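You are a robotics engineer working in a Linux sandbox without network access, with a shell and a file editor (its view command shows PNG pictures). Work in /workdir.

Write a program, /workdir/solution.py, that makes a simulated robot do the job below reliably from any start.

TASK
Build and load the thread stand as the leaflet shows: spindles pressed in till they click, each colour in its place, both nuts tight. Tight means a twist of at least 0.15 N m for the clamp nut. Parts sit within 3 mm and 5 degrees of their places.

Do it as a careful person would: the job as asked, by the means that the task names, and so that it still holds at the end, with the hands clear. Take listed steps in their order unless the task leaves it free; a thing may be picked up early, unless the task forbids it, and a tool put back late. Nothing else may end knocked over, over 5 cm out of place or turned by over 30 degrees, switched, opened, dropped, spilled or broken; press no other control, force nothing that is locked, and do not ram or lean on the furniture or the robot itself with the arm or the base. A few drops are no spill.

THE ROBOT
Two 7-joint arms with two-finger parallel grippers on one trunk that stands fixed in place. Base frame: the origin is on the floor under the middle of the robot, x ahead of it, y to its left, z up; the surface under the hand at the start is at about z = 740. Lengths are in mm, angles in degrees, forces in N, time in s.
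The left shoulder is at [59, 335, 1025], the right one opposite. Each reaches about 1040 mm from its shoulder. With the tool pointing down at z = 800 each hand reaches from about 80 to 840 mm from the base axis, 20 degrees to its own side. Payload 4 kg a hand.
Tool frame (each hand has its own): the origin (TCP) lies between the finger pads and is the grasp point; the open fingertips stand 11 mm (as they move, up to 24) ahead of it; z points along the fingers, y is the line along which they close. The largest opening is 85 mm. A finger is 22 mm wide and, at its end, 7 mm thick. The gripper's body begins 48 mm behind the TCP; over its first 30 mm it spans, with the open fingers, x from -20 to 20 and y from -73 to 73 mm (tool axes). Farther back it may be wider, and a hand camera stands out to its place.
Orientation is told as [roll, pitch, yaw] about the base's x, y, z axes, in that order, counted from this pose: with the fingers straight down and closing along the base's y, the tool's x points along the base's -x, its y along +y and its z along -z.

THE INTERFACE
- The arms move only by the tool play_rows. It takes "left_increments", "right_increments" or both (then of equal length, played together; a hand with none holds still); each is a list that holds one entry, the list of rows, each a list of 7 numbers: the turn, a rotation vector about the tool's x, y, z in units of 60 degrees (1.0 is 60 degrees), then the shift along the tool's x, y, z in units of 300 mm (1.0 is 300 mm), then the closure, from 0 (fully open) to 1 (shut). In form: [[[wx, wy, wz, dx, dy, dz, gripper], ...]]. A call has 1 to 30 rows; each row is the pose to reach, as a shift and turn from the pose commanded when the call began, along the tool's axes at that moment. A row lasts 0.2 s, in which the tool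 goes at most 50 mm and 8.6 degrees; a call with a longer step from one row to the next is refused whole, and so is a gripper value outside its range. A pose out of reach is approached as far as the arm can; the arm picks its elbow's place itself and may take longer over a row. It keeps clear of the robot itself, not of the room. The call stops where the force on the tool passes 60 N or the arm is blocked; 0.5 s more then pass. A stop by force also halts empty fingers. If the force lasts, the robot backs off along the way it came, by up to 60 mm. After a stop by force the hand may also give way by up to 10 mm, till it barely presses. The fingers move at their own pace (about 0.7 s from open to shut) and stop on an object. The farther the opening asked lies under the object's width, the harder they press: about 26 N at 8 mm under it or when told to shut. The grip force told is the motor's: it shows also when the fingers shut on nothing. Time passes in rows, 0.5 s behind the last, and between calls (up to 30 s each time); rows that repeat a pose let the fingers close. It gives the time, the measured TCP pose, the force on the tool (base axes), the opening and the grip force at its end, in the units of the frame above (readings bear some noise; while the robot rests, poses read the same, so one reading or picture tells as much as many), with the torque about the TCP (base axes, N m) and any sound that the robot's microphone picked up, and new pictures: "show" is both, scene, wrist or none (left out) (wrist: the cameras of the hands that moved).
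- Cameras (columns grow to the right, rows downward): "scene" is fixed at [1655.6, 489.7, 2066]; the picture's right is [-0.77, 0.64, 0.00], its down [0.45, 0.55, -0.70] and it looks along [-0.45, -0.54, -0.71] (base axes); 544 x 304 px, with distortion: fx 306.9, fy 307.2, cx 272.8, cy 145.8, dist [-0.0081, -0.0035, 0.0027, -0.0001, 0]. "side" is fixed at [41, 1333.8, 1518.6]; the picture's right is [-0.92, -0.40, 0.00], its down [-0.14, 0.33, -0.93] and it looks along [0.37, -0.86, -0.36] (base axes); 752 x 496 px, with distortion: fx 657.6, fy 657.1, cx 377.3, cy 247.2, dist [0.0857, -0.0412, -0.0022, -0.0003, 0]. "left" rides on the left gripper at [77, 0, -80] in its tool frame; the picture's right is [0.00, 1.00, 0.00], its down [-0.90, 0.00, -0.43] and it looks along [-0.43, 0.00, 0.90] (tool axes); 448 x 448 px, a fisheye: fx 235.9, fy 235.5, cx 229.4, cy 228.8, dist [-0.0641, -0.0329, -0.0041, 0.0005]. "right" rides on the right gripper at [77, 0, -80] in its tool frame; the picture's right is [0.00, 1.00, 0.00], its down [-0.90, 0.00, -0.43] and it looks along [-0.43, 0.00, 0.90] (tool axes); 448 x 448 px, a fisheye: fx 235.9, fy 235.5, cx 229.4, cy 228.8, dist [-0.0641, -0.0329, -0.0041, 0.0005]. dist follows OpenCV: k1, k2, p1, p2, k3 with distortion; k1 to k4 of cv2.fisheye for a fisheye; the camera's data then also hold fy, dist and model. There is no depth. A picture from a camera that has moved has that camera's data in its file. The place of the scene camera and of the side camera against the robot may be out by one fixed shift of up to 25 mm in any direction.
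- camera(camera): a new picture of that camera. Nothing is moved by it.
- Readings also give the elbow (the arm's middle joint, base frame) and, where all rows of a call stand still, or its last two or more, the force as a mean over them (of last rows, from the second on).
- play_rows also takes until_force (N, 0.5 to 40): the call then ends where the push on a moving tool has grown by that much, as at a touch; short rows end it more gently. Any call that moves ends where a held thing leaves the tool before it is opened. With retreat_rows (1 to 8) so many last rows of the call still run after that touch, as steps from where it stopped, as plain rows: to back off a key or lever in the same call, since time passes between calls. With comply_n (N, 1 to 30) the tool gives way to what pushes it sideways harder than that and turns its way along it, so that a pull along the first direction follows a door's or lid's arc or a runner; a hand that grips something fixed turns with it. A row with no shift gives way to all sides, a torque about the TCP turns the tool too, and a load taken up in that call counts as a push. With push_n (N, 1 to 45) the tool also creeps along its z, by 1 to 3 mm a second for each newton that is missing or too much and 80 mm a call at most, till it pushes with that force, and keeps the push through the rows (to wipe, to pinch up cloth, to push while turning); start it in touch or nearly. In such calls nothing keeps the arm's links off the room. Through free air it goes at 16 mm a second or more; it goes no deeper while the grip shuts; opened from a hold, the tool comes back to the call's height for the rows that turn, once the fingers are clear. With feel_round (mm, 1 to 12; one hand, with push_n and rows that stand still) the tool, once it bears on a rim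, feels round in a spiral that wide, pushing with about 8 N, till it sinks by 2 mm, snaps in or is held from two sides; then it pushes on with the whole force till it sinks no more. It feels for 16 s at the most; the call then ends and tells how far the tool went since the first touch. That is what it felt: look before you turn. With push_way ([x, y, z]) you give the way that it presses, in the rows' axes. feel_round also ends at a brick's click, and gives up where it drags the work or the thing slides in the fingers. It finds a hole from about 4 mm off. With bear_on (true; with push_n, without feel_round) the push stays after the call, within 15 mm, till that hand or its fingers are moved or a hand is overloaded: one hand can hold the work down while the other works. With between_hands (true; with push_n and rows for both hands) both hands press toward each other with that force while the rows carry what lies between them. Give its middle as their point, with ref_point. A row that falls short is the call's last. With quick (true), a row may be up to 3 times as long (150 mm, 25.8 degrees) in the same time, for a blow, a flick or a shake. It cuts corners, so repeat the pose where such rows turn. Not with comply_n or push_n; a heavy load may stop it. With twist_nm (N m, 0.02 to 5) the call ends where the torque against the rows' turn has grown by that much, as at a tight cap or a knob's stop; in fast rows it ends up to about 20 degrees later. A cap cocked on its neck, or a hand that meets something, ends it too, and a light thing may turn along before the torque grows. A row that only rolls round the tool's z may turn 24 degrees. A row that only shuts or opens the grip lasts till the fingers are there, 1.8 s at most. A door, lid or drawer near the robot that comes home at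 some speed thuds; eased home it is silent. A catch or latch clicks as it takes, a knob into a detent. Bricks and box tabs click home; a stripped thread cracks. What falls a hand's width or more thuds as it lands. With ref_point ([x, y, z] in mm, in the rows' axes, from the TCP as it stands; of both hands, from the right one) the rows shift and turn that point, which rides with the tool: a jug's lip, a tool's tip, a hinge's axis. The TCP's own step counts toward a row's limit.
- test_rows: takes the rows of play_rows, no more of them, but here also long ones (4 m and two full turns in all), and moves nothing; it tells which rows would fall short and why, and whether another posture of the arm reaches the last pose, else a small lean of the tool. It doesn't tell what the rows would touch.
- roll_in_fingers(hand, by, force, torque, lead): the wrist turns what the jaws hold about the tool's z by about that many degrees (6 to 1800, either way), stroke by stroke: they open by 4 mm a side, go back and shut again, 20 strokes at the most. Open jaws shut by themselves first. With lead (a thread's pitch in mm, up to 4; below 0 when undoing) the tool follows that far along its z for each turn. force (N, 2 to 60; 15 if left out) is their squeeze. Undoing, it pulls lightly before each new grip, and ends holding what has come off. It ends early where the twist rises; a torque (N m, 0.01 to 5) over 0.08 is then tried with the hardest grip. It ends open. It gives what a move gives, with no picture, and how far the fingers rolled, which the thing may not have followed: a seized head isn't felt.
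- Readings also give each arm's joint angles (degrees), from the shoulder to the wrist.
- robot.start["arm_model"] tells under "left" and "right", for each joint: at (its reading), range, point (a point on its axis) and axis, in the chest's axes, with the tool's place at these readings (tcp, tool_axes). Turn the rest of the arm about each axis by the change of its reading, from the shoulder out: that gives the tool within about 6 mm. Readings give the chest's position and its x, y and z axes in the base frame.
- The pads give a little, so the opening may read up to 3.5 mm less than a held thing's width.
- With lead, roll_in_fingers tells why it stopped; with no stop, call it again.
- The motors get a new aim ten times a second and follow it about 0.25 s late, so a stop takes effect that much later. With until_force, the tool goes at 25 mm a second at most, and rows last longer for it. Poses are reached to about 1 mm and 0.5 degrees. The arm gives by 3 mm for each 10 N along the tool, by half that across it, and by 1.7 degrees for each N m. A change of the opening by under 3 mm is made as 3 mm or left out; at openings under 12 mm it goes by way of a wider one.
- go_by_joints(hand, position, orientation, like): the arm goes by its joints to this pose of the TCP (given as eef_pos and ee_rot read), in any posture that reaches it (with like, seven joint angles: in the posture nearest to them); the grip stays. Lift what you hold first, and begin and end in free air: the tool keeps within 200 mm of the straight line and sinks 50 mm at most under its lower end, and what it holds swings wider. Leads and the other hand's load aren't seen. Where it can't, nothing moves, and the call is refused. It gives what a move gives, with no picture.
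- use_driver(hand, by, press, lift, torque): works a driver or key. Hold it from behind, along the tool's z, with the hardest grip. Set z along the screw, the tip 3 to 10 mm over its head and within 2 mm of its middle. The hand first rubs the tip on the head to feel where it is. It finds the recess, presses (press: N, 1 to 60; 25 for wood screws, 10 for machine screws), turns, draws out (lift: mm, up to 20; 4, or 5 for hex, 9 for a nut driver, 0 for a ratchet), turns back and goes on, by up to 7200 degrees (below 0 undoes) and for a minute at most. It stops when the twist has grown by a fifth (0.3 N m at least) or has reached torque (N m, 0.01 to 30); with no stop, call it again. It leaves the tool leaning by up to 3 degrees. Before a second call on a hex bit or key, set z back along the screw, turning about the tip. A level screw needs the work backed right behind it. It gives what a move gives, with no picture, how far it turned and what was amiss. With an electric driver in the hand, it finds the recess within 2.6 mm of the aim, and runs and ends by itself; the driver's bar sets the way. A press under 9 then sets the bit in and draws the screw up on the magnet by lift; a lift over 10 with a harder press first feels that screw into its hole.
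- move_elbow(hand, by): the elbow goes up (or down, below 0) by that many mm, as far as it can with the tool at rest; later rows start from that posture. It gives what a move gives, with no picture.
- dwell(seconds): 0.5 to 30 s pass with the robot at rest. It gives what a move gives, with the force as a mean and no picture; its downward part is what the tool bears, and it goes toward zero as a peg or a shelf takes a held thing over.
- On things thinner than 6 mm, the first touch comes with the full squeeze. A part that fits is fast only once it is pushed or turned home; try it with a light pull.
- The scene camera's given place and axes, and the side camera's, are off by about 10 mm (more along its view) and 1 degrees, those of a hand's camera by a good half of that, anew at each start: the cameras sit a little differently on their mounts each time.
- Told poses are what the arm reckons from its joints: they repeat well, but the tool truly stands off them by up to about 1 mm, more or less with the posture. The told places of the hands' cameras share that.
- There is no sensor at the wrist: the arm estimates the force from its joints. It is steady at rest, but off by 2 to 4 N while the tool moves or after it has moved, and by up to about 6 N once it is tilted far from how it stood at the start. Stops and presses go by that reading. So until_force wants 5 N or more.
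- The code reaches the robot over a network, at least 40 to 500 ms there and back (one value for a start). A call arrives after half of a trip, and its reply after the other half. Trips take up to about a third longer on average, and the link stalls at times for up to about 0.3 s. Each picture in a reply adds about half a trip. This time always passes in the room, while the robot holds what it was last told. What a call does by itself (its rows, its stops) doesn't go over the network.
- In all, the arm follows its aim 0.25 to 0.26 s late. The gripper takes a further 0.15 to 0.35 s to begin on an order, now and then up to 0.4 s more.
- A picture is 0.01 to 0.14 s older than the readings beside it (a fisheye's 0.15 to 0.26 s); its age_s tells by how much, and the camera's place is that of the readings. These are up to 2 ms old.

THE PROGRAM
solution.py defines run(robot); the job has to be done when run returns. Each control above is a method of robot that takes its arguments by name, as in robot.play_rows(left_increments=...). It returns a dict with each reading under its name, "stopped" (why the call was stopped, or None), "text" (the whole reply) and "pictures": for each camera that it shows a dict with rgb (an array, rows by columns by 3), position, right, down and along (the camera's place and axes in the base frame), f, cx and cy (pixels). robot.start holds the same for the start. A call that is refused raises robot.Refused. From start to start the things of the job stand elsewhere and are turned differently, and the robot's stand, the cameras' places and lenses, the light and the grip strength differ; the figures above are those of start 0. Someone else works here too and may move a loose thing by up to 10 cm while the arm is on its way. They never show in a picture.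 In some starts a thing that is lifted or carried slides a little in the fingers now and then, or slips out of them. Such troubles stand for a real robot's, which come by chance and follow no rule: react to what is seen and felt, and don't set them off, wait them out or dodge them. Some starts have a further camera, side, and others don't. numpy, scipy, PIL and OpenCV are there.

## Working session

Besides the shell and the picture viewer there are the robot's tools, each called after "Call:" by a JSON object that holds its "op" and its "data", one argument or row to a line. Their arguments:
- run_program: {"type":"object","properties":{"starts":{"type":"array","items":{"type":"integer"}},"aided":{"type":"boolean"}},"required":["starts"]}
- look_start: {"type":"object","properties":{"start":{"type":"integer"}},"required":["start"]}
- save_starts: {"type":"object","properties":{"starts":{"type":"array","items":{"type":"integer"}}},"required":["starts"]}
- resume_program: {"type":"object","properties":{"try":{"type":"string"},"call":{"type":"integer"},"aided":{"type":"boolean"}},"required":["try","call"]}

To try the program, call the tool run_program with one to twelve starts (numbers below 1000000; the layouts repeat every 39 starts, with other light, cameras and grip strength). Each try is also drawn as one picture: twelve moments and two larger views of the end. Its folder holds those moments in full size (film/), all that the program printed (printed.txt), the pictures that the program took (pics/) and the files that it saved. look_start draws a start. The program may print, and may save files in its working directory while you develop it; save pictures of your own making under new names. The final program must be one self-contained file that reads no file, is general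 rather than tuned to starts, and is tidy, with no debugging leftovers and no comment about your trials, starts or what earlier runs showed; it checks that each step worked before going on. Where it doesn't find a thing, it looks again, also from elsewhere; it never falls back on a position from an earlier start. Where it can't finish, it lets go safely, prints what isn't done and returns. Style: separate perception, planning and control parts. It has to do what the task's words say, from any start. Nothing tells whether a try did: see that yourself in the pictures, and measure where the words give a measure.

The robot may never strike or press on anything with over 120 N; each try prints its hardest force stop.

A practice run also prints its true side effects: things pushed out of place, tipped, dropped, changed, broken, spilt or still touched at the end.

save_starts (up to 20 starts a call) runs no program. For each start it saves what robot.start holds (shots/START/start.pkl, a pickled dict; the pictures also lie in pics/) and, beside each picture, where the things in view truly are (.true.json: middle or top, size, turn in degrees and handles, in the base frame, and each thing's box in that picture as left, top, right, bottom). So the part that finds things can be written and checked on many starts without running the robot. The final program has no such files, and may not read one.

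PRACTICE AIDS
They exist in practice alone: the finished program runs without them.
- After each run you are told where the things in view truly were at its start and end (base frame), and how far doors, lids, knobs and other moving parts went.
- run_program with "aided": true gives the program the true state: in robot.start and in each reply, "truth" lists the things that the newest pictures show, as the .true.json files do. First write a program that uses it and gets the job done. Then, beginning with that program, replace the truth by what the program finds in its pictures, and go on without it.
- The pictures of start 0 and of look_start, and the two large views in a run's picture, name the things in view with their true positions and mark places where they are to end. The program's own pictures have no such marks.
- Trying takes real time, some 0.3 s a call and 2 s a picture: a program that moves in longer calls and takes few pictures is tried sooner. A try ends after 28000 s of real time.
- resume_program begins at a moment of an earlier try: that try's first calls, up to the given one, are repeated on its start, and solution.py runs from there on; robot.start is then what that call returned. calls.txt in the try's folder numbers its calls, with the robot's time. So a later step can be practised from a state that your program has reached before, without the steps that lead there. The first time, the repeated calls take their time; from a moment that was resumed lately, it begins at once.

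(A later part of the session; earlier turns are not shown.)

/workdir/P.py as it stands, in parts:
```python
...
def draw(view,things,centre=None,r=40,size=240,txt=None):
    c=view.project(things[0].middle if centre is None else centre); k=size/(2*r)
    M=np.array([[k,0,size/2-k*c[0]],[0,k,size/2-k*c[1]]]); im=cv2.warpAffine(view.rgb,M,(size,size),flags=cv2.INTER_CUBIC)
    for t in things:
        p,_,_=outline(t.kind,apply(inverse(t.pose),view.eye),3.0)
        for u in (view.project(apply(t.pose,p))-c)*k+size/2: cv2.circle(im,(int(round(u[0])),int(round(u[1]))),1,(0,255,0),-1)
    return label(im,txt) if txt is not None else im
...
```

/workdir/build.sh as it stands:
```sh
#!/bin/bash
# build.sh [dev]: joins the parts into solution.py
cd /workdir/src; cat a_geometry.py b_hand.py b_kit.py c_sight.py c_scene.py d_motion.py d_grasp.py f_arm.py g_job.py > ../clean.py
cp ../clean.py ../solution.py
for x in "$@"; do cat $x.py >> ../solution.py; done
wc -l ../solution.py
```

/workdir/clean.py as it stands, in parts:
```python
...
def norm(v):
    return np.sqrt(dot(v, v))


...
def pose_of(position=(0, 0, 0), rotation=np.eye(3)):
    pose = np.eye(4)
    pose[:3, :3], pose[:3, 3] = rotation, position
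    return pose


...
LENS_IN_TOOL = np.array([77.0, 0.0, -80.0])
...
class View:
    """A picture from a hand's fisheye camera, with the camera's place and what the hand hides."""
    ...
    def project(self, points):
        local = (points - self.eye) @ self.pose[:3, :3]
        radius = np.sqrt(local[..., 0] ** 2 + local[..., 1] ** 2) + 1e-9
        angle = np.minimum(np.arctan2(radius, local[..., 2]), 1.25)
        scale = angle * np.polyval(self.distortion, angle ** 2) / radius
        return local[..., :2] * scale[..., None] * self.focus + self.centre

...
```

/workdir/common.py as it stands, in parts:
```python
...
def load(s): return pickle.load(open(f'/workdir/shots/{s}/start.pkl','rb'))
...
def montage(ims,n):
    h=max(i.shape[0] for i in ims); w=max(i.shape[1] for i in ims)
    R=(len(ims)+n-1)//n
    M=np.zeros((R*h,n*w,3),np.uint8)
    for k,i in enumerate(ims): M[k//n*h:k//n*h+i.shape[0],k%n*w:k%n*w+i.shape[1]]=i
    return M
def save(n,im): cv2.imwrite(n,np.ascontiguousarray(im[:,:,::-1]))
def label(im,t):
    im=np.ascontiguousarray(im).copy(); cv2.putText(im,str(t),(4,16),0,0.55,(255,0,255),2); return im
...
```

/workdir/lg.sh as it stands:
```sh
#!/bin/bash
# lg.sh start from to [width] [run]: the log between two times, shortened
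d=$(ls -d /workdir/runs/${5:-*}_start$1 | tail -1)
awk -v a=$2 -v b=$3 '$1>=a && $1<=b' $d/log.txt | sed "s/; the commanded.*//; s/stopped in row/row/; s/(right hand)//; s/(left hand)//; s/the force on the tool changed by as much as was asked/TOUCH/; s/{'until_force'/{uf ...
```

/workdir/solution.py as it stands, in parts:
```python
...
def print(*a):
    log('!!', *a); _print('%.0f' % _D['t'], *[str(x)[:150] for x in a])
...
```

```bash
cd /workdir && for a in "54 570 605" "63 608 645" "71 528 565"; do set -- $a; echo == $1; ./lg.sh $1 $2 $3 150 | grep -vE '^ *[0-9.]+ (l|r) [0-9]+ \[.*gap 8[45]' | tail -12; done; echo == 47; ./lg.sh 47 1095 1135 150 | grep -vE '^ *[0-9.]+ (l|r) '
```

```text
== 54
 582.2 l 2 [411.7,296.7,813] [0,0,-180] F [0,2,0] gap 34.8 
 584.2 l 9 {uf: 10} [412.6,296.3,801] [0,0,-180] F [-0,-1,-1] gap 34.3 ["row 6 : TOUCH
 585.9 l 4 [412.2,296.3,871.2] [0,0,-180] F [0,1,-2] gap 34.3 
 587.5 !! Setback with the bobbin: the fingers did not get hold of it
 604.6 recheck True yellow cone view 71 0.93 moved [-0,0,0] true-seen [0.9,0.6,-0.3] tilt 0/0
 604.6 recheck False blue cone view 73 0.79 moved [0,0,0] true-seen [-58.4,-11.7,-0.3] tilt 0/0
 604.6 recheck False blue cone view 72 0.79 moved [0,0,0] true-seen [-58.4,-11.7,-0.3] tilt 0/0
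 604.6 recheck False blue cone view 71 0.79 moved [0,0,0] true-seen [-58.4,-11.7,-0.3] tilt 0/0
 604.6 recheck True green cone view 72 0.72 moved [0.2,-0.1,-0] true-seen [0.5,0.4,-0.3] tilt 0/0
 604.6 search [blue cone, bobbin] [412,296,752] [190,190] views 71 3 3s
 604.6 found blue cone [411,245,786] 0.79 tilt 0 true-seen [0.7,0.6,-0.3] tilt 0/0
 604.6 found bobbin [412,296,758] 0.65 tilt 0 true-seen [0.6,0.8,-0.3] tilt 0/0
== 63
 614.8 l 1 [354.2,391.1,849.6] [0,-10,-120] F [-0,-0,-1] gap 34.6 
 616 l 2 [355,391.1,814.3] [-0,-10,-120] F [0,-0,0] gap 34.6 
 618.5 l 9 {uf: 10} [351.5,385.8,780.2] [-0,-10,-120] F [-0,-3,-0] gap 34.6 
 620.1 l 1 [351.7,385.7,780.3] [0,-10,-120] F [0,-2,-2] gap 0 
 622 l 1 [351.7,385.6,780.3] [0,-10,-120] F [0,-2,-3] gap 35 
 623.7 l 4 [354.3,391.3,850.1] [0,-10,-120] F [-1,-2,-1] gap 35 
 625.5 !! Setback with the bobbin: the fingers did not get hold of it
 643.1 recheck True yellow cone view 74 0.91 moved [0.2,0,0] true-seen [-0.9,-0.5,-0] tilt 0/0
 643.1 recheck True red cone view 73 0.81 moved [-0,0.7,-0] true-seen [-0.5,-1.1,0] tilt 0/0
 643.1 recheck True green cone view 74 0.81 moved [0,-0.3,0] true-seen [-0.6,-0.6,-0] tilt 0/0
 643.1 search [bobbin] [350,383,752] [190,190] views 72 3 1s
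 643.1 found bobbin [320,376,758] 0.76 tilt 0 true-seen [-0.5,-1.4,-0] tilt 0/0
== 71
 536.2 r 2 [512.8,209.1,814.3] [0,-10,100] F [1,2,1] gap 35.5 
 538.7 r 9 {uf: 10} [512,215.1,779.8] [-0,-10,100] F [3,-1,2] gap 35.5 
 540.1 r 1 [512,214.8,779.5] [-0,-10,100] F [2,-1,2] gap 0 
 541.6 r 1 [512,214.8,779.5] [-0,-10,100] F [2,-1,2] gap 34.7 
 543.2 r 4 [513.3,208.9,848.8] [-0,-10,100] F [1,2,0] gap 34.7 
 545 !! Setback with the bobbin: the fingers did not get hold of it
 563.2 recheck True blue cone view 60 0.85 moved [-0.1,0.2,0] true-seen [0.3,0.1,0.1] tilt 0/0
 563.2 recheck True white cone view 60 0.95 moved [0,0.4,-0] true-seen [0.4,0.3,0.1] tilt 0/0
 563.2 recheck True green cone view 60 0.83 moved [0.1,0.4,-0] true-seen [0.2,-0.2,0.2] tilt 0/0
 563.2 search [bobbin] [511,219,752] [190,190] views 59 3 0s
 563.2 found bobbin [513,269,758] 0.83 tilt 0 true-seen [0.6,0.3,0.2] tilt 0/0
 563.2 PLAN the bobbin: bobbin left direct cost 2.7 from [513,269,758] tilt 0 tool 10 10 hold [3.9,0,27.9] w 20.8 34.8 34.8 0.4s
== 47
1098.8 > roll l 0 {by: 1800, lead: 0.8, torque: 0.25} [555.4,215,942.6] [1,1,110] F [-3,1,2] gap 37.6 E[290,328,1377] [fingers rolled: 450, strokes: 5
1103.5 PLAN the right nut: nut left direct cost 4 from [439,-229,758] tilt 0 tool 0 0 hold [-0,0,28] w 26 40 40 0.3s
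1108.8 recheck False nut view 108 0.74 moved [0,0,0] no truth
1108.8 !! Setback with the right nut: it is not where it was seen
1125.4 search [nut] [439,-229,752] [190,190] views 109 3 0s
1125.4 found nut [439,-229,758] 0.58 tilt 0 no truth
```

```bash
cd /workdir && ./build.sh && awk 'length>120' solution.py; python3 -m pyflakes solution.py 2>&1 | head; python3 - <<'EOF'
import ast,re,collections
src=open('/workdir/solution.py').read(); t=ast.parse(src)
words=collections.Counter(re.findall(r'[A-Za-z_]\w*',re.sub(r'""".*?"""','',src,flags=re.S)))
names=set()
for n in ast.walk(t):
    if isinstance(n,(ast.FunctionDef,ast.ClassDef)): names.add(n.name)
    elif isinstance(n,ast.Name) and isinstance(n.ctx,ast.Store): names.add(n.id)
    elif isinstance(n,ast.Attribute) and isinstance(n.ctx,ast.Store): names.add(n.attr)
    elif isinstance(n,ast.arg): names.add(n.arg)
    elif isinstance(n,ast.alias): names.add((n.asname or n.name))
print('used once:',[n for n in names if words[n]<2])
for f in ast.walk(t):
    if isinstance(f,ast.FunctionDef):
        st={n.id for n in ast.walk(f) if isinstance(n,ast.Name) and isinstance(n.ctx,ast.Store)}|{a.arg for a in f.args.args}
        ld={n.id for n in ast.walk(f) if isinstance(n,ast.Name) and isinstance(n.ctx,ast.Load)}
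        if st-ld-{'_','self'}: print(f.name,st-ld-{'_','self'})
EOF
grep -n -iE '#' solution.py | grep -v '====' | cut -c1-150
```

```text
2204 ../solution.py
python3.13: No module named pyflakes
used once: []
guesses {'score'}
19:# Geometry
219:# The hand and the kit
270:LOOSE_TOP, POST_TOP = 830.0, 940.0      # no loose part and no post reaches higher
283:    flat: float = 0.0               # how far to either side of that stretch they may bear as well
292:    openings: list = ()             # flat solids that show dark from the side of their z
293:    faces: list = ()                # other flat solids whose edges show from the side of their z
294:    extras: list = ()               # solids that take up room but are no part of its outline
295:    tilts: tuple = (0,)             # the leans in which it rests on a level face
296:    propped: tuple = ()             # the leans in which it rests across an edge
297:    plugged: float = 0.0            # up to which height of its own it goes into a hole
298:    caught: float = 0.0             # up to which height above its place it is surely on its pin or in its hole
299:    proud: float = 0.0              # how high above its place it rests before it is screwed down
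300:    twins: int = 0                  # how many turns about its z look alike; 0 for a round thing
301:    reversible: bool = False        # whether it is the same upside down
302:    grips: tuple = ()               # those without a cost will do for fitting it, the others only for shifting it
303:    set_down: tuple = ((0, 0),)     # pairs of a lean in which it may be let go and the one in which it then rests
337:    support: float = 0.0            # the share of its outline that the pictures bear out
338:    views: list = ()                # the pictures that show it where it is
380:# Places on the base, as the leaflet shows them: x toward its back row, y toward hole 1.
413:# The base is of one piece with its mat and the mat's fixtures. These are given in the base's own frame.
443:# Perception
986:        self.doubtful = []      # sightings to make do with if no better ones turn up
987:        self.missed = []        # things that were not to be had where they seemed to be
1102:# Planning
1361:# Ever tighter ways to work: the room between each open finger and the thing, a scale for the side margins, a cost.
1434:    rest: np.ndarray = None         # where it comes to rest if it is only set down
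1435:    slide: float = 28.0             # room that is kept under it, as it may slide in the fingers
1637:        self.failed = []        # the moves that have not worked
1678:# Control
1767:            self.play([self.pose] * 3)      # fingers that have lost their load shut meanwhile
1840:    # Ever closer sweeps: the spots to look at, from the base and mirrored, and from how far.
1851:        self.out = list(HANDS)      # the hands that are over the table
1993:        self.setbacks = 0       # how many the present step has had
1994:        self.carried = None     # the move whose thing is in the fingers
1995:        self.astray = None      # where a thing was last known that is no longer there
2120:        if hold is not None and move.thing.kind is BAR:     # no other part shows its lean as well as it is known
```

Call:
{"op": "run_program", "data": {
  "starts": [200,204,208,212,216,220,224,228,232,236],
  "aided": false
}}

```text
start 200: the program ran to its end; ended at 1475 s after 486 calls; force stops 0; side effects: none; picture: runs/023_start200/film.png
truly, at the start (base frame, mm): red mini cone middle [564.0, 113.0, 786.0], turned -35.0 degrees; yellow mini cone middle [382.0, 79.0, 786.0], turned -160.0 degrees; blue mini cone middle [348.0, 165.0, 786.0], turned 58.0 degrees; green mini cone middle [480.0, 157.0, 786.0], turned -13.0 degrees; white mini cone middle [400.0, 365.0, 759.0], turned -168.0 degrees; purple mini cone middle [586.0, 252.0, 786.0], turned 39.0 degrees; square post middle [570.0, -345.0, 836.0], turned -90.0 degrees; square post middle [570.0, -425.0, 836.0], turned -90.0 degrees; thread guide bar middle [352.0, -115.0, 766.0], turned -90.0 degrees; spare bobbin middle [537.0, 324.0, 751.0], turned 137.0 degrees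; cone spindle middle [392.0, -324.0, 770.0], turned 25.0 degrees; cone spindle middle [280.0, -307.0, 758.0], turned -99.0 degrees; cone spindle middle [310.0, -391.0, 764.0], turned -24.0 degrees; cone spindle middle [443.0, -522.0, 764.0], turned 15.0 degrees; cone spindle middle [611.0, -390.0, 764.0], turned -24.0 degrees; cone spindle middle [649.0, -292.0, 764.0], turned -111.0 degrees
truly, at the end (base frame, mm): red mini cone middle [545.0, -43.0, 808.0], turned -64.0 degrees; yellow mini cone middle [544.0, -114.0, 808.0], turned 120.0 degrees; blue mini cone middle [544.0, -186.0, 808.0], turned 147.0 degrees; green mini cone middle [466.0, -42.0, 808.0], turned 20.0 degrees; white mini cone middle [465.0, -114.0, 808.0], turned -23.0 degrees; purple mini cone middle [464.0, -186.0, 808.0], turned 6.0 degrees; square post middle [505.0, 13.0, 840.0], turned 89.0 degrees; square post middle [505.0, -243.0, 840.0], turned -91.0 degrees; thread guide bar middle [505.0, -116.0, 910.0], turned 90.0 degrees; spare bobbin middle [447.0, -243.0, 770.0], turned 107.0 degrees; cone spindle middle [545.0, -187.0, 789.0], turned -10.0 degrees; cone spindle middle [465.0, -115.0, 789.0], turned 140.0 degrees; cone spindle middle [545.0, -115.0, 789.0], turned 170.0 degrees; cone spindle middle [545.0, -43.0, 789.0], turned 64.0 degrees; cone spindle middle [465.0, -187.0, 789.0], turned -171.0 degrees; cone spindle middle [465.0, -43.0, 789.0], turned 63.0 degrees
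Setback with spindle 5: stopped in row 14 (right hand): the held thing left the tool
Setback with the green cone: stopped in row 10 (left hand): the held thing left the tool
Setback with the white cone: stopped in row 5 (left hand): the held thing left the tool

start 204: the program ran to its end; ended at 1348 s after 450 calls; force stops 0; side effects: none; picture: runs/023_start204/film.png
truly, at the start (base frame, mm): red mini cone middle [444.0, 455.0, 786.0], turned 26.0 degrees; yellow mini cone middle [377.0, 343.0, 786.0], turned -26.0 degrees; blue mini cone middle [636.0, 243.0, 786.0], turned -94.0 degrees; green mini cone middle [515.0, 456.0, 786.0], turned -168.0 degrees; white mini cone middle [377.0, 271.0, 786.0], turned 147.0 degrees; purple mini cone middle [577.0, 312.0, 786.0], turned -128.0 degrees; square post middle [620.0, -195.0, 836.0], turned -90.0 degrees; square post middle [620.0, -275.0, 836.0], turned -90.0 degrees; thread guide bar middle [402.0, 35.0, 766.0], turned -90.0 degrees; spare bobbin middle [528.0, 247.0, 758.0], turned 79.0 degrees; cone spindle middle [646.0, -137.0, 764.0], turned -178.0 degrees; cone spindle middle [698.0, -197.0, 764.0], turned -123.0 degrees; cone spindle middle [661.0, -352.0, 764.0], turned 136.0 degrees; cone spindle middle [671.0, -58.0, 764.0], turned -68.0 degrees; cone spindle middle [464.0, -329.0, 771.0], turned 150.0 degrees; cone spindle middle [393.0, -286.0, 764.0], turned -95.0 degrees
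truly, at the end (base frame, mm): red mini cone middle [594.0, 107.0, 808.0], turned 16.0 degrees; yellow mini cone middle [595.0, 35.0, 808.0], turned 3.0 degrees; blue mini cone middle [595.0, -37.0, 808.0], turned -144.0 degrees; green mini cone middle [515.0, 107.0, 808.0], turned 162.0 degrees; white mini cone middle [515.0, 35.0, 808.0], turned -3.0 degrees; purple mini cone middle [515.0, -37.0, 808.0], turned 172.0 degrees; square post middle [555.0, 163.0, 840.0], turned -91.0 degrees; square post middle [555.0, -93.0, 840.0], turned -91.0 degrees; thread guide bar middle [556.0, 36.0, 910.0], turned -90.0 degrees; spare bobbin middle [497.0, -94.0, 770.0], turned -20.0 degrees; cone spindle middle [595.0, 107.0, 789.0], turned 139.0 degrees; cone spindle middle [515.0, 35.0, 789.0], turned -130.0 degrees; cone spindle middle [595.0, -37.0, 789.0], turned -78.0 degrees; cone spindle middle [595.0, 35.0, 789.0], turned -39.0 degrees; cone spindle middle [515.0, -37.0, 789.0], turned -123.0 degrees; cone spindle middle [515.0, 107.0, 789.0], turned -138.0 degrees

start 208: the program ran to its end; ended at 1544 s after 484 calls; force stops 0; side effects: none; picture: runs/023_start208/film.png
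truly, at the start (base frame, mm): red mini cone middle [471.0, 358.0, 786.0], turned -13.0 degrees; yellow mini cone middle [490.0, 283.0, 786.0], turned 18.0 degrees; blue mini cone middle [620.0, 365.0, 786.0], turned 38.0 degrees; green mini cone middle [433.0, 432.0, 786.0], turned -125.0 degrees; white mini cone middle [432.0, 510.0, 786.0], turned 121.0 degrees; purple mini cone middle [360.0, 394.0, 786.0], turned -134.0 degrees; square post middle [620.0, -145.0, 836.0], turned -90.0 degrees; square post middle [620.0, -225.0, 836.0], turned -90.0 degrees; thread guide bar middle [402.0, 85.0, 766.0], turned -90.0 degrees; spare bobbin middle [511.0, 525.0, 751.0], turned 134.0 degrees; cone spindle middle [698.0, -115.0, 764.0], turned -149.0 degrees; cone spindle middle [676.0, -258.0, 764.0], turned 148.0 degrees; cone spindle middle [447.0, -195.0, 771.0], turned 34.0 degrees; cone spindle middle [572.0, -150.0, 771.0], turned -132.0 degrees; cone spindle middle [686.0, 31.0, 764.0], turned -161.0 degrees; cone spindle middle [365.0, -187.0, 764.0], turned -132.0 degrees
truly, at the end (base frame, mm): red mini cone middle [594.0, 157.0, 808.0], turned -83.0 degrees; yellow mini cone middle [594.0, 85.0, 808.0], turned -112.0 degrees; blue mini cone middle [595.0, 13.0, 808.0], turned -51.0 degrees; green mini cone middle [514.0, 157.0, 808.0], turned 5.0 degrees; white mini cone middle [514.0, 85.0, 808.0], turned -19.0 degrees; purple mini cone middle [514.0, 13.0, 808.0], turned 76.0 degrees; square post middle [555.0, 213.0, 840.0], turned -1.0 degrees; square post middle [555.0, -43.0, 840.0], turned 89.0 degrees; thread guide bar middle [556.0, 86.0, 910.0], turned 90.0 degrees; spare bobbin middle [497.0, -43.0, 770.0], turned 126.0 degrees; cone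 spindle middle [595.0, 13.0, 789.0], turned 109.0 degrees; cone spindle middle [515.0, 85.0, 789.0], turned 80.0 degrees; cone spindle middle [595.0, 157.0, 789.0], turned 92.0 degrees; cone spindle middle [515.0, 13.0, 789.0], turned -133.0 degrees; cone spindle middle [515.0, 157.0, 789.0], turned 90.0 degrees; cone spindle middle [595.0, 85.0, 789.0], turned 130.0 degrees
Setback with spindle 4: the fingers did not get hold of it
Setback with the left post: stopped in row 6 (left hand): the held thing left the tool

start 212: the program ran to its end; ended at 1248 s after 435 calls; force stops 0; side effects: none; picture: runs/023_start212/film.png
truly, at the start (base frame, mm): red mini cone middle [544.0, 235.0, 786.0], turned 127.0 degrees; yellow mini cone middle [570.0, 135.0, 786.0], turned -90.0 degrees; blue mini cone middle [401.0, 124.0, 786.0], turned 99.0 degrees; green mini cone middle [557.0, 361.0, 786.0], turned -151.0 degrees; white mini cone middle [640.0, 285.0, 786.0], turned 106.0 degrees; purple mini cone middle [424.0, 210.0, 786.0], turned 93.0 degrees; square post middle [620.0, -295.0, 836.0], turned -90.0 degrees; square post middle [620.0, -375.0, 836.0], turned -90.0 degrees; thread guide bar middle [402.0, -65.0, 766.0], turned -90.0 degrees; spare bobbin middle [324.0, 219.0, 750.0], turned -96.0 degrees; cone spindle middle [688.0, -112.0, 764.0], turned 102.0 degrees; cone spindle middle [343.0, -323.0, 759.0], turned 96.0 degrees; cone spindle middle [682.0, -271.0, 764.0], turned -46.0 degrees; cone spindle middle [564.0, -275.0, 772.0], turned -117.0 degrees; cone spindle middle [678.0, -380.0, 764.0], turned 15.0 degrees; cone spindle middle [400.0, -439.0, 764.0], turned -64.0 degrees
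truly, at the end (base frame, mm): red mini cone middle [594.0, 6.0, 808.0], turned 77.0 degrees; yellow mini cone middle [594.0, -65.0, 808.0], turned -160.0 degrees; blue mini cone middle [594.0, -137.0, 808.0], turned -31.0 degrees; green mini cone middle [515.0, 7.0, 808.0], turned -61.0 degrees; white mini cone middle [514.0, -65.0, 808.0], turned 106.0 degrees; purple mini cone middle [515.0, -137.0, 808.0], turned -127.0 degrees; square post middle [555.0, 63.0, 840.0], turned -91.0 degrees; square post middle [555.0, -193.0, 840.0], turned -91.0 degrees; thread guide bar middle [555.0, -66.0, 910.0], turned -90.0 degrees; spare bobbin middle [496.0, -193.0, 770.0], turned -146.0 degrees; cone spindle middle [515.0, -65.0, 789.0], turned 29.0 degrees; cone spindle middle [595.0, -65.0, 789.0], turned 68.0 degrees; cone spindle middle [515.0, -137.0, 789.0], turned 131.0 degrees; cone spindle middle [595.0, 7.0, 789.0], turned 116.0 degrees; cone spindle middle [515.0, 7.0, 789.0], turned 43.0 degrees; cone spindle middle [595.0, -137.0, 789.0], turned 49.0 degrees

start 216: the program ran to its end; ended at 1317 s after 431 calls; force stops 0; side effects: none; picture: runs/023_start216/film.png
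truly, at the start (base frame, mm): red mini cone middle [591.0, 358.0, 786.0], turned -96.0 degrees; yellow mini cone middle [451.0, 321.0, 786.0], turned -160.0 degrees; blue mini cone middle [672.0, 402.0, 786.0], turned 81.0 degrees; green mini cone middle [631.0, 197.0, 786.0], turned 95.0 degrees; white mini cone middle [518.0, 411.0, 786.0], turned -83.0 degrees; purple mini cone middle [696.0, 237.0, 786.0], turned 103.0 degrees; square post middle [670.0, -245.0, 836.0], turned -90.0 degrees; square post middle [670.0, -325.0, 836.0], turned -90.0 degrees; thread guide bar middle [452.0, -15.0, 766.0], turned -90.0 degrees; spare bobbin middle [543.0, 246.0, 758.0], turned 173.0 degrees; cone spindle middle [630.0, -407.0, 764.0], turned 160.0 degrees; cone spindle middle [713.0, -411.0, 764.0], turned 113.0 degrees; cone spindle middle [744.0, -238.0, 764.0], turned -71.0 degrees; cone spindle middle [760.0, -328.0, 764.0], turned 137.0 degrees; cone spindle middle [383.0, -264.0, 765.0], turned 73.0 degrees; cone spindle middle [711.0, -137.0, 764.0], turned -13.0 degrees
truly, at the end (base frame, mm): red mini cone middle [644.0, 57.0, 808.0], turned 4.0 degrees; yellow mini cone middle [645.0, -15.0, 808.0], turned 29.0 degrees; blue mini cone middle [644.0, -88.0, 808.0], turned -28.0 degrees; green mini cone middle [564.0, 57.0, 808.0], turned -125.0 degrees; white mini cone middle [565.0, -15.0, 808.0], turned -153.0 degrees; purple mini cone middle [565.0, -87.0, 808.0], turned -168.0 degrees; square post middle [605.0, 113.0, 840.0], turned -1.0 degrees; square post middle [605.0, -143.0, 840.0], turned -92.0 degrees; thread guide bar middle [606.0, -15.0, 910.0], turned 90.0 degrees; spare bobbin middle [547.0, -142.0, 770.0], turned -89.0 degrees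; cone spindle middle [565.0, 57.0, 789.0], turned 65.0 degrees; cone spindle middle [645.0, -15.0, 789.0], turned 100.0 degrees; cone spindle middle [565.0, -87.0, 789.0], turned 70.0 degrees; cone spindle middle [565.0, -15.0, 789.0], turned 40.0 degrees; cone spindle middle [645.0, 57.0, 789.0], turned 112.0 degrees; cone spindle middle [645.0, -87.0, 789.0], turned 34.0 degrees

start 220: the program ran to its end; ended at 1676 s after 667 calls; force stops 0; side effects: none; picture: runs/023_start220/film.png
truly, at the start (base frame, mm): red mini cone middle [448.0, 378.0, 786.0], turned 127.0 degrees; yellow mini cone middle [612.0, 179.0, 786.0], turned 28.0 degrees; blue mini cone middle [580.0, 460.0, 759.0], turned -18.0 degrees; green mini cone middle [504.0, 211.0, 786.0], turned 148.0 degrees; white mini cone middle [584.0, 258.0, 786.0], turned 112.0 degrees; purple mini cone middle [343.0, 314.0, 786.0], turned 30.0 degrees; square post middle [620.0, -245.0, 836.0], turned -90.0 degrees; square post middle [620.0, -325.0, 836.0], turned -90.0 degrees; thread guide bar middle [402.0, -15.0, 766.0], turned -90.0 degrees; spare bobbin middle [329.0, 116.0, 746.0], turned -97.0 degrees; cone spindle middle [539.0, -414.0, 764.0], turned 90.0 degrees; cone spindle middle [718.0, -188.0, 764.0], turned 49.0 degrees; cone spindle middle [653.0, -400.0, 764.0], turned 34.0 degrees; cone spindle middle [352.0, -350.0, 764.0], turned 176.0 degrees; cone spindle middle [664.0, -276.0, 764.0], turned -49.0 degrees; cone spindle middle [472.0, -399.0, 764.0], turned 123.0 degrees
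truly, at the end (base frame, mm): red mini cone middle [595.0, 57.0, 808.0], turned -3.0 degrees; yellow mini cone middle [596.0, -15.0, 808.0], turned 8.0 degrees; blue mini cone middle [595.0, -88.0, 808.0], turned 0.0 degrees; green mini cone middle [514.0, 57.0, 808.0], turned 168.0 degrees; white mini cone middle [515.0, -15.0, 808.0], turned 42.0 degrees; purple mini cone middle [515.0, -88.0, 808.0], turned -170.0 degrees; square post middle [555.0, 113.0, 840.0], turned 0.0 degrees; square post middle [555.0, -143.0, 840.0], turned -91.0 degrees; thread guide bar middle [555.0, -15.0, 910.0], turned -90.0 degrees; spare bobbin middle [497.0, -144.0, 770.0], turned -24.0 degrees; cone spindle middle [515.0, 57.0, 789.0], turned 62.0 degrees; cone spindle middle [595.0, -87.0, 789.0], turned 25.0 degrees; cone spindle middle [515.0, -15.0, 789.0], turned -121.0 degrees; cone spindle middle [595.0, 57.0, 789.0], turned 69.0 degrees; cone spindle middle [515.0, -87.0, 789.0], turned 69.0 degrees; cone spindle middle [595.0, -15.0, 789.0], turned 69.0 degrees
Setback with spindle 3: stopped in row 22 (right hand): the held thing left the tool
Setback with the left nut: stopped in row 1 (right hand): the held thing left the tool
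Setback with the left nut: it is not where it was seen

start 224: the program ran to its end; ended at 1471 s after 451 calls; force stops 0; side effects: none; picture: runs/023_start224/film.png
truly, at the start (base frame, mm): red mini cone middle [617.0, 357.0, 786.0], turned 139.0 degrees; yellow mini cone middle [393.0, 342.0, 786.0], turned 119.0 degrees; blue mini cone middle [461.0, 353.0, 786.0], turned 168.0 degrees; green mini cone middle [457.0, 489.0, 786.0], turned -11.0 degrees; white mini cone middle [645.0, 499.0, 786.0], turned 93.0 degrees; purple mini cone middle [507.0, 417.0, 786.0], turned 100.0 degrees; square post middle [670.0, -145.0, 836.0], turned -90.0 degrees; square post middle [670.0, -225.0, 836.0], turned -90.0 degrees; thread guide bar middle [452.0, 85.0, 766.0], turned -90.0 degrees; spare bobbin middle [415.0, 409.0, 758.0], turned 165.0 degrees; cone spindle middle [398.0, -261.0, 764.0], turned 156.0 degrees; cone spindle middle [495.0, -180.0, 771.0], turned 31.0 degrees; cone spindle middle [761.0, -189.0, 764.0], turned 81.0 degrees; cone spindle middle [517.0, -330.0, 764.0], turned -78.0 degrees; cone spindle middle [708.0, -180.0, 764.0], turned -179.0 degrees; cone spindle middle [758.0, -124.0, 764.0], turned 167.0 degrees
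truly, at the end (base frame, mm): red mini cone middle [645.0, 157.0, 808.0], turned 8.0 degrees; yellow mini cone middle [645.0, 86.0, 808.0], turned -10.0 degrees; blue mini cone middle [645.0, 13.0, 808.0], turned 77.0 degrees; green mini cone middle [565.0, 157.0, 808.0], turned -101.0 degrees; white mini cone middle [565.0, 85.0, 808.0], turned 53.0 degrees; purple mini cone middle [565.0, 14.0, 808.0], turned 50.0 degrees; square post middle [605.0, 213.0, 840.0], turned -1.0 degrees; square post middle [605.0, -43.0, 840.0], turned -91.0 degrees; thread guide bar middle [606.0, 84.0, 910.0], turned 90.0 degrees; spare bobbin middle [547.0, -42.0, 770.0], turned 164.0 degrees; cone spindle middle [645.0, 157.0, 789.0], turned 93.0 degrees; cone spindle middle [645.0, 85.0, 789.0], turned 80.0 degrees; cone spindle middle [565.0, 157.0, 789.0], turned 90.0 degrees; cone spindle middle [565.0, 85.0, 789.0], turned -139.0 degrees; cone spindle middle [565.0, 13.0, 789.0], turned 72.0 degrees; cone spindle middle [645.0, 13.0, 789.0], turned 40.0 degrees

start 228: the program ran to its end; ended at 1699 s after 843 calls; force stops 0; side effects: ts pin2 on the floor; picture: runs/023_start228/film.png
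truly, at the start (base frame, mm): red mini cone middle [550.0, 384.0, 786.0], turned 83.0 degrees; yellow mini cone middle [490.0, 204.0, 786.0], turned -146.0 degrees; blue mini cone middle [678.0, 164.0, 786.0], turned -92.0 degrees; green mini cone middle [650.0, 284.0, 786.0], turned -29.0 degrees; white mini cone middle [647.0, 472.0, 759.0], turned 178.0 degrees; purple mini cone middle [456.0, 284.0, 786.0], turned 1.0 degrees; square post middle [670.0, -245.0, 836.0], turned -90.0 degrees; square post middle [670.0, -325.0, 836.0], turned -90.0 degrees; thread guide bar middle [452.0, -15.0, 766.0], turned -90.0 degrees; spare bobbin middle [510.0, 280.0, 758.0], turned 67.0 degrees; cone spindle middle [712.0, -191.0, 764.0], turned -169.0 degrees; cone spindle middle [447.0, -403.0, 764.0], turned -62.0 degrees; cone spindle middle [485.0, -239.0, 770.0], turned 96.0 degrees; cone spindle middle [631.0, -241.0, 764.0], turned 175.0 degrees; cone spindle middle [734.0, -258.0, 764.0], turned 21.0 degrees; cone spindle middle [737.0, -347.0, 764.0], turned 16.0 degrees
truly, at the end (base frame, mm): red mini cone middle [550.0, 384.0, 786.0], turned 83.0 degrees; yellow mini cone middle [490.0, 204.0, 786.0], turned -146.0 degrees; blue mini cone middle [678.0, 164.0, 786.0], turned -92.0 degrees; green mini cone middle [650.0, 284.0, 786.0], turned -29.0 degrees; white mini cone middle [647.0, 472.0, 759.0], turned 178.0 degrees; purple mini cone middle [456.0, 284.0, 786.0], turned 1.0 degrees; square post middle [670.0, -245.0, 836.0], turned -90.0 degrees; square post middle [670.0, -325.0, 836.0], turned -90.0 degrees; thread guide bar middle [452.0, -15.0, 766.0], turned -90.0 degrees; spare bobbin middle [510.0, 280.0, 758.0], turned 67.0 degrees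; cone spindle middle [645.0, 57.0, 789.0], turned 101.0 degrees; cone spindle middle [645.0, -15.0, 789.0], turned 70.0 degrees; cone spindle middle [319.0, -148.0, 12.0], turned 82.0 degrees; cone spindle middle [565.0, -15.0, 789.0], turned -136.0 degrees; cone spindle middle [565.0, 57.0, 789.0], turned 59.0 degrees; cone spindle middle [645.0, -87.0, 789.0], turned 41.0 degrees
Setback with spindle 1: it is not where it was seen
Setback with spindle 6: it is not where it was seen
Stopped: spindle 6 is not to be found. Not done: spindle 6, the bobbin, the red cone, the yellow cone, the blue cone, the green cone, the white cone, the purple cone, the left post, the right post, the guide bar, the left nut, the right nut.

start 232: the program ran to its end; ended at 1285 s after 423 calls; force stops 0; side effects: none; picture: runs/023_start232/film.png
truly, at the start (base frame, mm): red mini cone middle [671.0, 332.0, 786.0], turned 169.0 degrees; yellow mini cone middle [544.0, 512.0, 786.0], turned -136.0 degrees; blue mini cone middle [451.0, 471.0, 786.0], turned 150.0 degrees; green mini cone middle [554.0, 283.0, 786.0], turned -157.0 degrees; white mini cone middle [663.0, 477.0, 786.0], turned 24.0 degrees; purple mini cone middle [412.0, 393.0, 786.0], turned -85.0 degrees; square post middle [670.0, -145.0, 836.0], turned -90.0 degrees; square post middle [670.0, -225.0, 836.0], turned -90.0 degrees; thread guide bar middle [452.0, 85.0, 766.0], turned -90.0 degrees; spare bobbin middle [491.0, 287.0, 758.0], turned 81.0 degrees; cone spindle middle [401.0, -256.0, 764.0], turned 9.0 degrees; cone spindle middle [712.0, -183.0, 764.0], turned 172.0 degrees; cone spindle middle [445.0, -192.0, 764.0], turned 51.0 degrees; cone spindle middle [763.0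, -78.0, 764.0], turned 2.0 degrees; cone spindle middle [558.0, -312.0, 764.0], turned 156.0 degrees; cone spindle middle [640.0, -323.0, 764.0], turned -28.0 degrees
truly, at the end (base frame, mm): red mini cone middle [646.0, 157.0, 808.0], turned -96.0 degrees; yellow mini cone middle [645.0, 84.0, 808.0], turned -31.0 degrees; blue mini cone middle [646.0, 12.0, 808.0], turned 150.0 degrees; green mini cone middle [566.0, 157.0, 808.0], turned -28.0 degrees; white mini cone middle [565.0, 84.0, 808.0], turned 104.0 degrees; purple mini cone middle [566.0, 13.0, 808.0], turned 135.0 degrees; square post middle [605.0, -43.0, 840.0], turned -1.0 degrees; square post middle [605.0, 213.0, 840.0], turned 180.0 degrees; thread guide bar middle [606.0, 85.0, 910.0], turned -90.0 degrees; spare bobbin middle [548.0, -43.0, 770.0], turned 15.0 degrees; cone spindle middle [645.0, 85.0, 789.0], turned 80.0 degrees; cone spindle middle [565.0, 13.0, 789.0], turned -128.0 degrees; cone spindle middle [645.0, 13.0, 789.0], turned 68.0 degrees; cone spindle middle [565.0, 85.0, 789.0], turned 80.0 degrees; cone spindle middle [565.0, 157.0, 789.0], turned 92.0 degrees; cone spindle middle [645.0, 157.0, 789.0], turned 99.0 degrees
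Setback with spindle 6: stopped in row 27 (right hand): the held thing left the tool

start 236: the program ran to its end; ended at 1193 s after 400 calls; force stops 0; side effects: none; picture: runs/023_start236/film.png
truly, at the start (base frame, mm): red mini cone middle [695.0, 303.0, 786.0], turned -4.0 degrees; yellow mini cone middle [538.0, 299.0, 786.0], turned -157.0 degrees; blue mini cone middle [675.0, 214.0, 786.0], turned 116.0 degrees; green mini cone middle [567.0, 218.0, 786.0], turned -154.0 degrees; white mini cone middle [670.0, 421.0, 759.0], turned -20.0 degrees; purple mini cone middle [477.0, 231.0, 786.0], turned -177.0 degrees; square post middle [670.0, -295.0, 836.0], turned -90.0 degrees; square post middle [670.0, -375.0, 836.0], turned -90.0 degrees; thread guide bar middle [452.0, -65.0, 766.0], turned -90.0 degrees; spare bobbin middle [683.0, 139.0, 758.0], turned -123.0 degrees; cone spindle middle [447.0, -406.0, 764.0], turned -176.0 degrees; cone spindle middle [671.0, -246.0, 764.0], turned -19.0 degrees; cone spindle middle [566.0, -492.0, 764.0], turned -96.0 degrees; cone spindle middle [503.0, -461.0, 764.0], turned 127.0 degrees; cone spindle middle [480.0, -269.0, 764.0], turned -100.0 degrees; cone spindle middle [762.0, -385.0, 764.0], turned -174.0 degrees
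truly, at the end (base frame, mm): red mini cone middle [646.0, 7.0, 808.0], turned 87.0 degrees; yellow mini cone middle [646.0, -65.0, 808.0], turned 44.0 degrees; blue mini cone middle [646.0, -137.0, 808.0], turned -63.0 degrees; green mini cone middle [566.0, 7.0, 808.0], turned 146.0 degrees; white mini cone middle [566.0, -65.0, 808.0], turned -8.0 degrees; purple mini cone middle [566.0, -137.0, 808.0], turned -17.0 degrees; square post middle [605.0, 63.0, 841.0], turned 90.0 degrees; square post middle [605.0, -192.0, 841.0], turned -91.0 degrees; thread guide bar middle [605.0, -65.0, 910.0], turned -90.0 degrees; spare bobbin middle [548.0, -193.0, 770.0], turned 97.0 degrees; cone spindle middle [645.0, -65.0, 789.0], turned 74.0 degrees; cone spindle middle [565.0, -65.0, 789.0], turned 65.0 degrees; cone spindle middle [645.0, -137.0, 789.0], turned 9.0 degrees; cone spindle middle [565.0, 7.0, 789.0], turned 19.0 degrees; cone spindle middle [645.0, 7.0, 789.0], turned -10.0 degrees; cone spindle middle [565.0, -137.0, 789.0], turned -11.0 degrees
```

```bash
cd /workdir; cp solution.py keep_clean_023.py; d=runs/023_start228; ls $d; ls $d/pics | wc -l; ls $d/pics | head -4; head -3 $d/calls.txt | cut -c1-250; grep -n -iE "thud|heard|left the" $d/calls.txt | cut -c1-200 | head; cat $d/printed.txt | cut -c1-100
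```

```text
calls.txt
film
film.png
pics
printed.txt
solution.py
742
000_left.json
000_left.png
000_right.json
000_right.png
1 4.2 s play_rows
2 6.9 s play_rows
3 7.3 s camera
Setback with spindle 1: it is not where it was seen
Setback with spindle 6: it is not where it was seen
Stopped: spindle 6 is not to be found. Not done: spindle 6, the bobbin, the red cone, the yellow con
```

View /workdir/runs/023_start228/film.png

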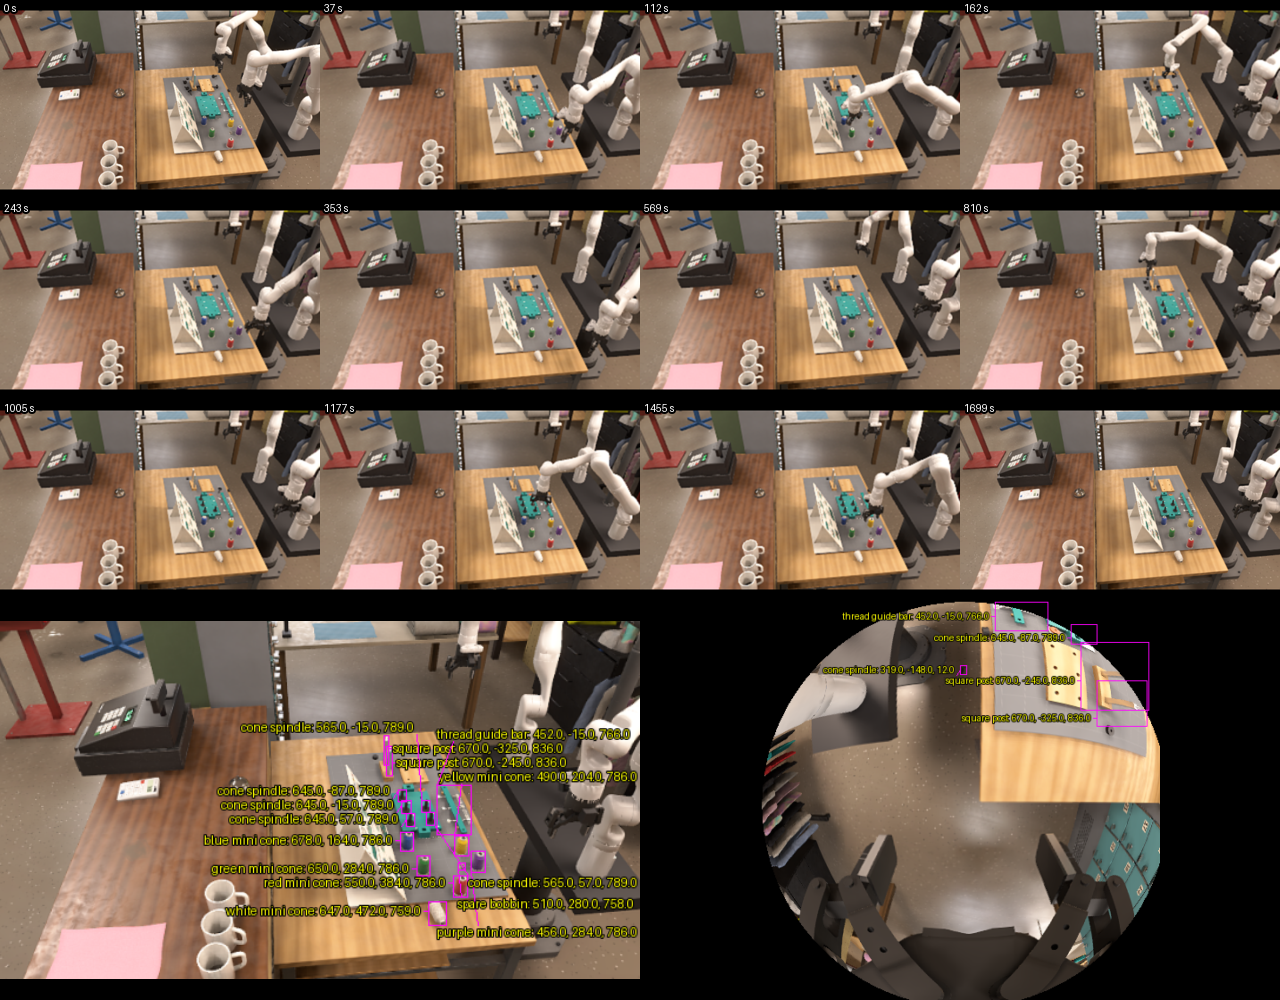

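```bash
cd /workdir && d=runs/023_start228; ls $d/pics | sed -n '9,14p'; cat $d/pics/$(ls $d/pics | sed -n '11p') | head -c 600; echo; cat > t60.py <<'EOF'
from P import *
import json,os
# t60.py run x y z t0 t1 : crops of an undeveloped run's pictures round a point
d=sys.argv[1]; p=np.array(list(map(float,sys.argv[2:5]))); t0,t1=map(float,sys.argv[5:7]); r=float(sys.argv[7]) if len(sys.argv)>7 else 130
calls=[l.split() for l in open(d+'/calls.txt')]; cams=[float(c[1]) for c in calls if c[3]=='camera']
F=[f for f in sorted(glob.glob(d+'/pics/*.json')) if not os.path.basename(f).startswith('000')]
print(len(cams),len(F)); ims=[]
for t,f in zip(cams,F):
    if not t0<=t<=t1: continue
    j=json.load(open(f)); j['rgb']=cv2.imread(f[:-4]+'png')[...,::-1]
    if 'f' not in j: j['f']=j['fx']
    v=View(j,'left',pose_of(),85,np.zeros(6),None); u=v.project(p[None])[0]; dist=norm(v.eye-p)
    if norm(u-v.centre)>200 or dist>450: continue
    ims.append(draw(v,[],p,r=min(r*236/dist,200),size=250,txt='%s %.0f'%(os.path.basename(f)[:5],t)))
print(len(ims)); save('v/a.png',montage(ims[:20],5))
EOF
python3 t60.py $d 450 -225 760 400 760
```

```text
004_right.json
004_right.png
006_right.json
006_right.png
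009_right.json
009_right.png
{"position": [730.2, -210.6, 1061.5], "right": [0.8659, -0.5004, -0.0012], "down": [-0.4514, -0.7822, 0.4295], "along": [-0.2159, -0.3713, -0.9031], "f": 235.9, "cx": 229.4, "cy": 228.8, "fy": 235.5, "dist": [-0.0641, -0.0329, -0.0041, 0.0005], "model": "fisheye", "age_s": 0.18}
367 367
26
```

View /workdir/v/a.png

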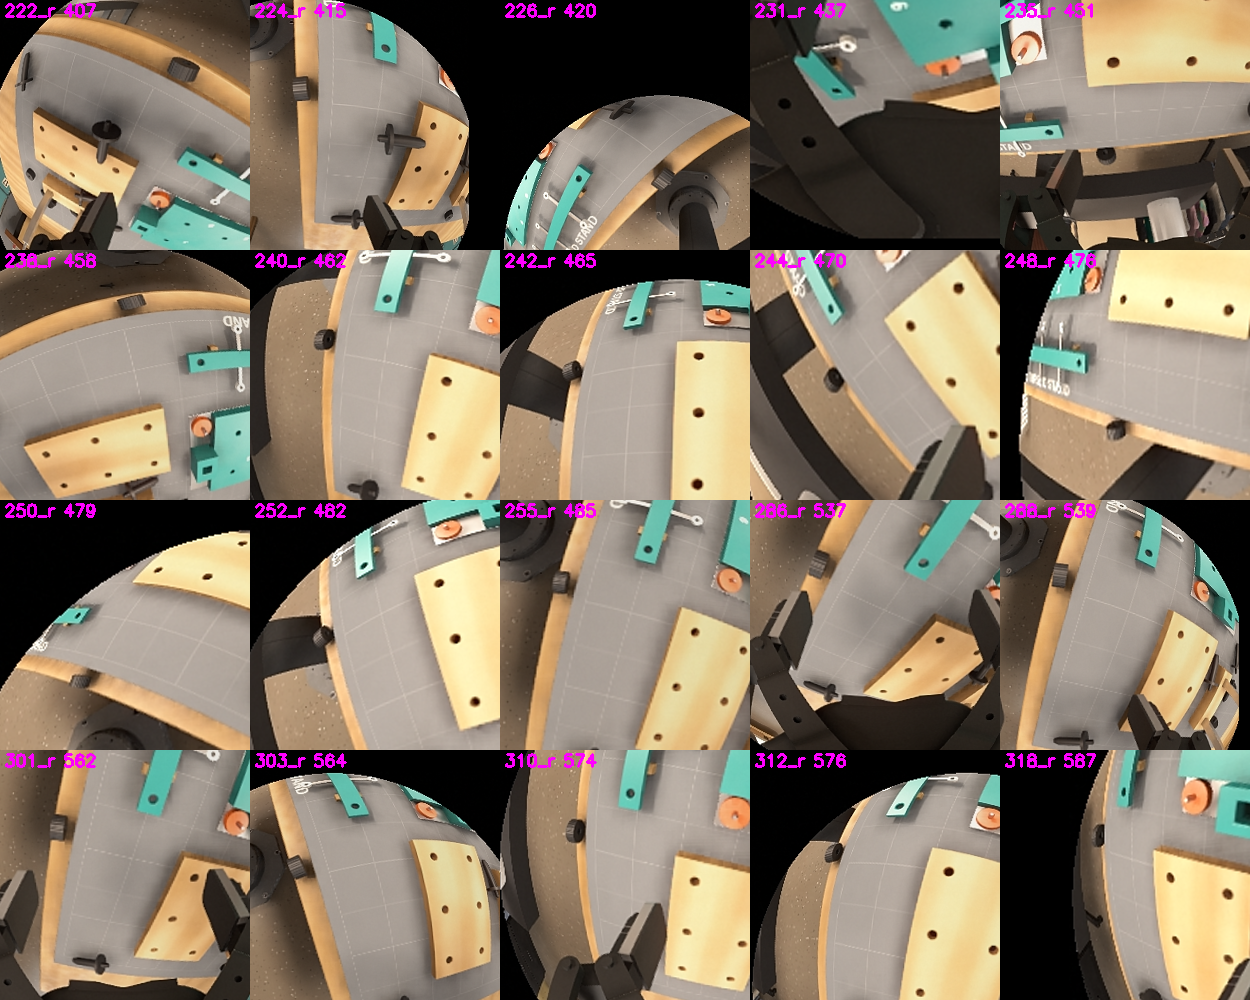

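```bash
cd /workdir && d=runs/023_start228; sed -n 222,236p $d/calls.txt | tr '\n' ';'; python3 - <<'EOF'
from P import *
import json
d='runs/023_start228/pics/'; ims=[]
for f in sorted(glob.glob(d+'2[23]*.json')):
    n=int(f.split('/')[-1][:3])
    if 226<=n<=235:
        j=json.load(open(f)); 
        R=np.transpose([j['right'],j['down'],j['along']]); T=np.array([[0,1,0],[-.9,0,-.43],[-.43,0,.9]]).T
        Rt=R@np.linalg.inv(T); tcp=np.array(j['position'])-Rt@LENS_IN_TOOL
        print(n,j['position'],'tcp',tcp.round(),'z',Rt[:,2].round(2))
        ims.append(label(np.ascontiguousarray(cv2.imread(f[:-4]+'png')[...,::-1]),str(n)))
save('v/a.png',montage(ims,3))
EOF
```

```text
222 494.6 s play_rows;223 495.1 s camera;224 497.5 s play_rows;225 497.8 s camera;226 500.3 s play_rows;227 500.6 s camera;228 503.7 s play_rows;229 504.0 s camera;230 506.5 s play_rows;231 506.8 s camera;232 512.1 s play_rows;233 512.4 s camera;234 514.6 s play_rows;235 514.9 s camera;236 517.1 s play_rows;226 [404.0, -249.8, 922.9] tcp [ 338. -176.  871.] z [-0.16  0.28 -0.95]
229 [572.4, 111.3, 936.8] tcp [635.  44. 874.] z [ 0.33 -0.   -0.95]
231 [603.6, 118.7, 944.9] tcp [596.  41. 866.] z [ 0.15 -0.04 -0.99]
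233 [661.6, 61.0, 936.9] tcp [572.  82. 874.] z [-0.17  0.28 -0.95]
235 [608.0, -211.8, 892.7] tcp [ 506. -228.  851.] z [-0.39 -0.19 -0.9 ]
```

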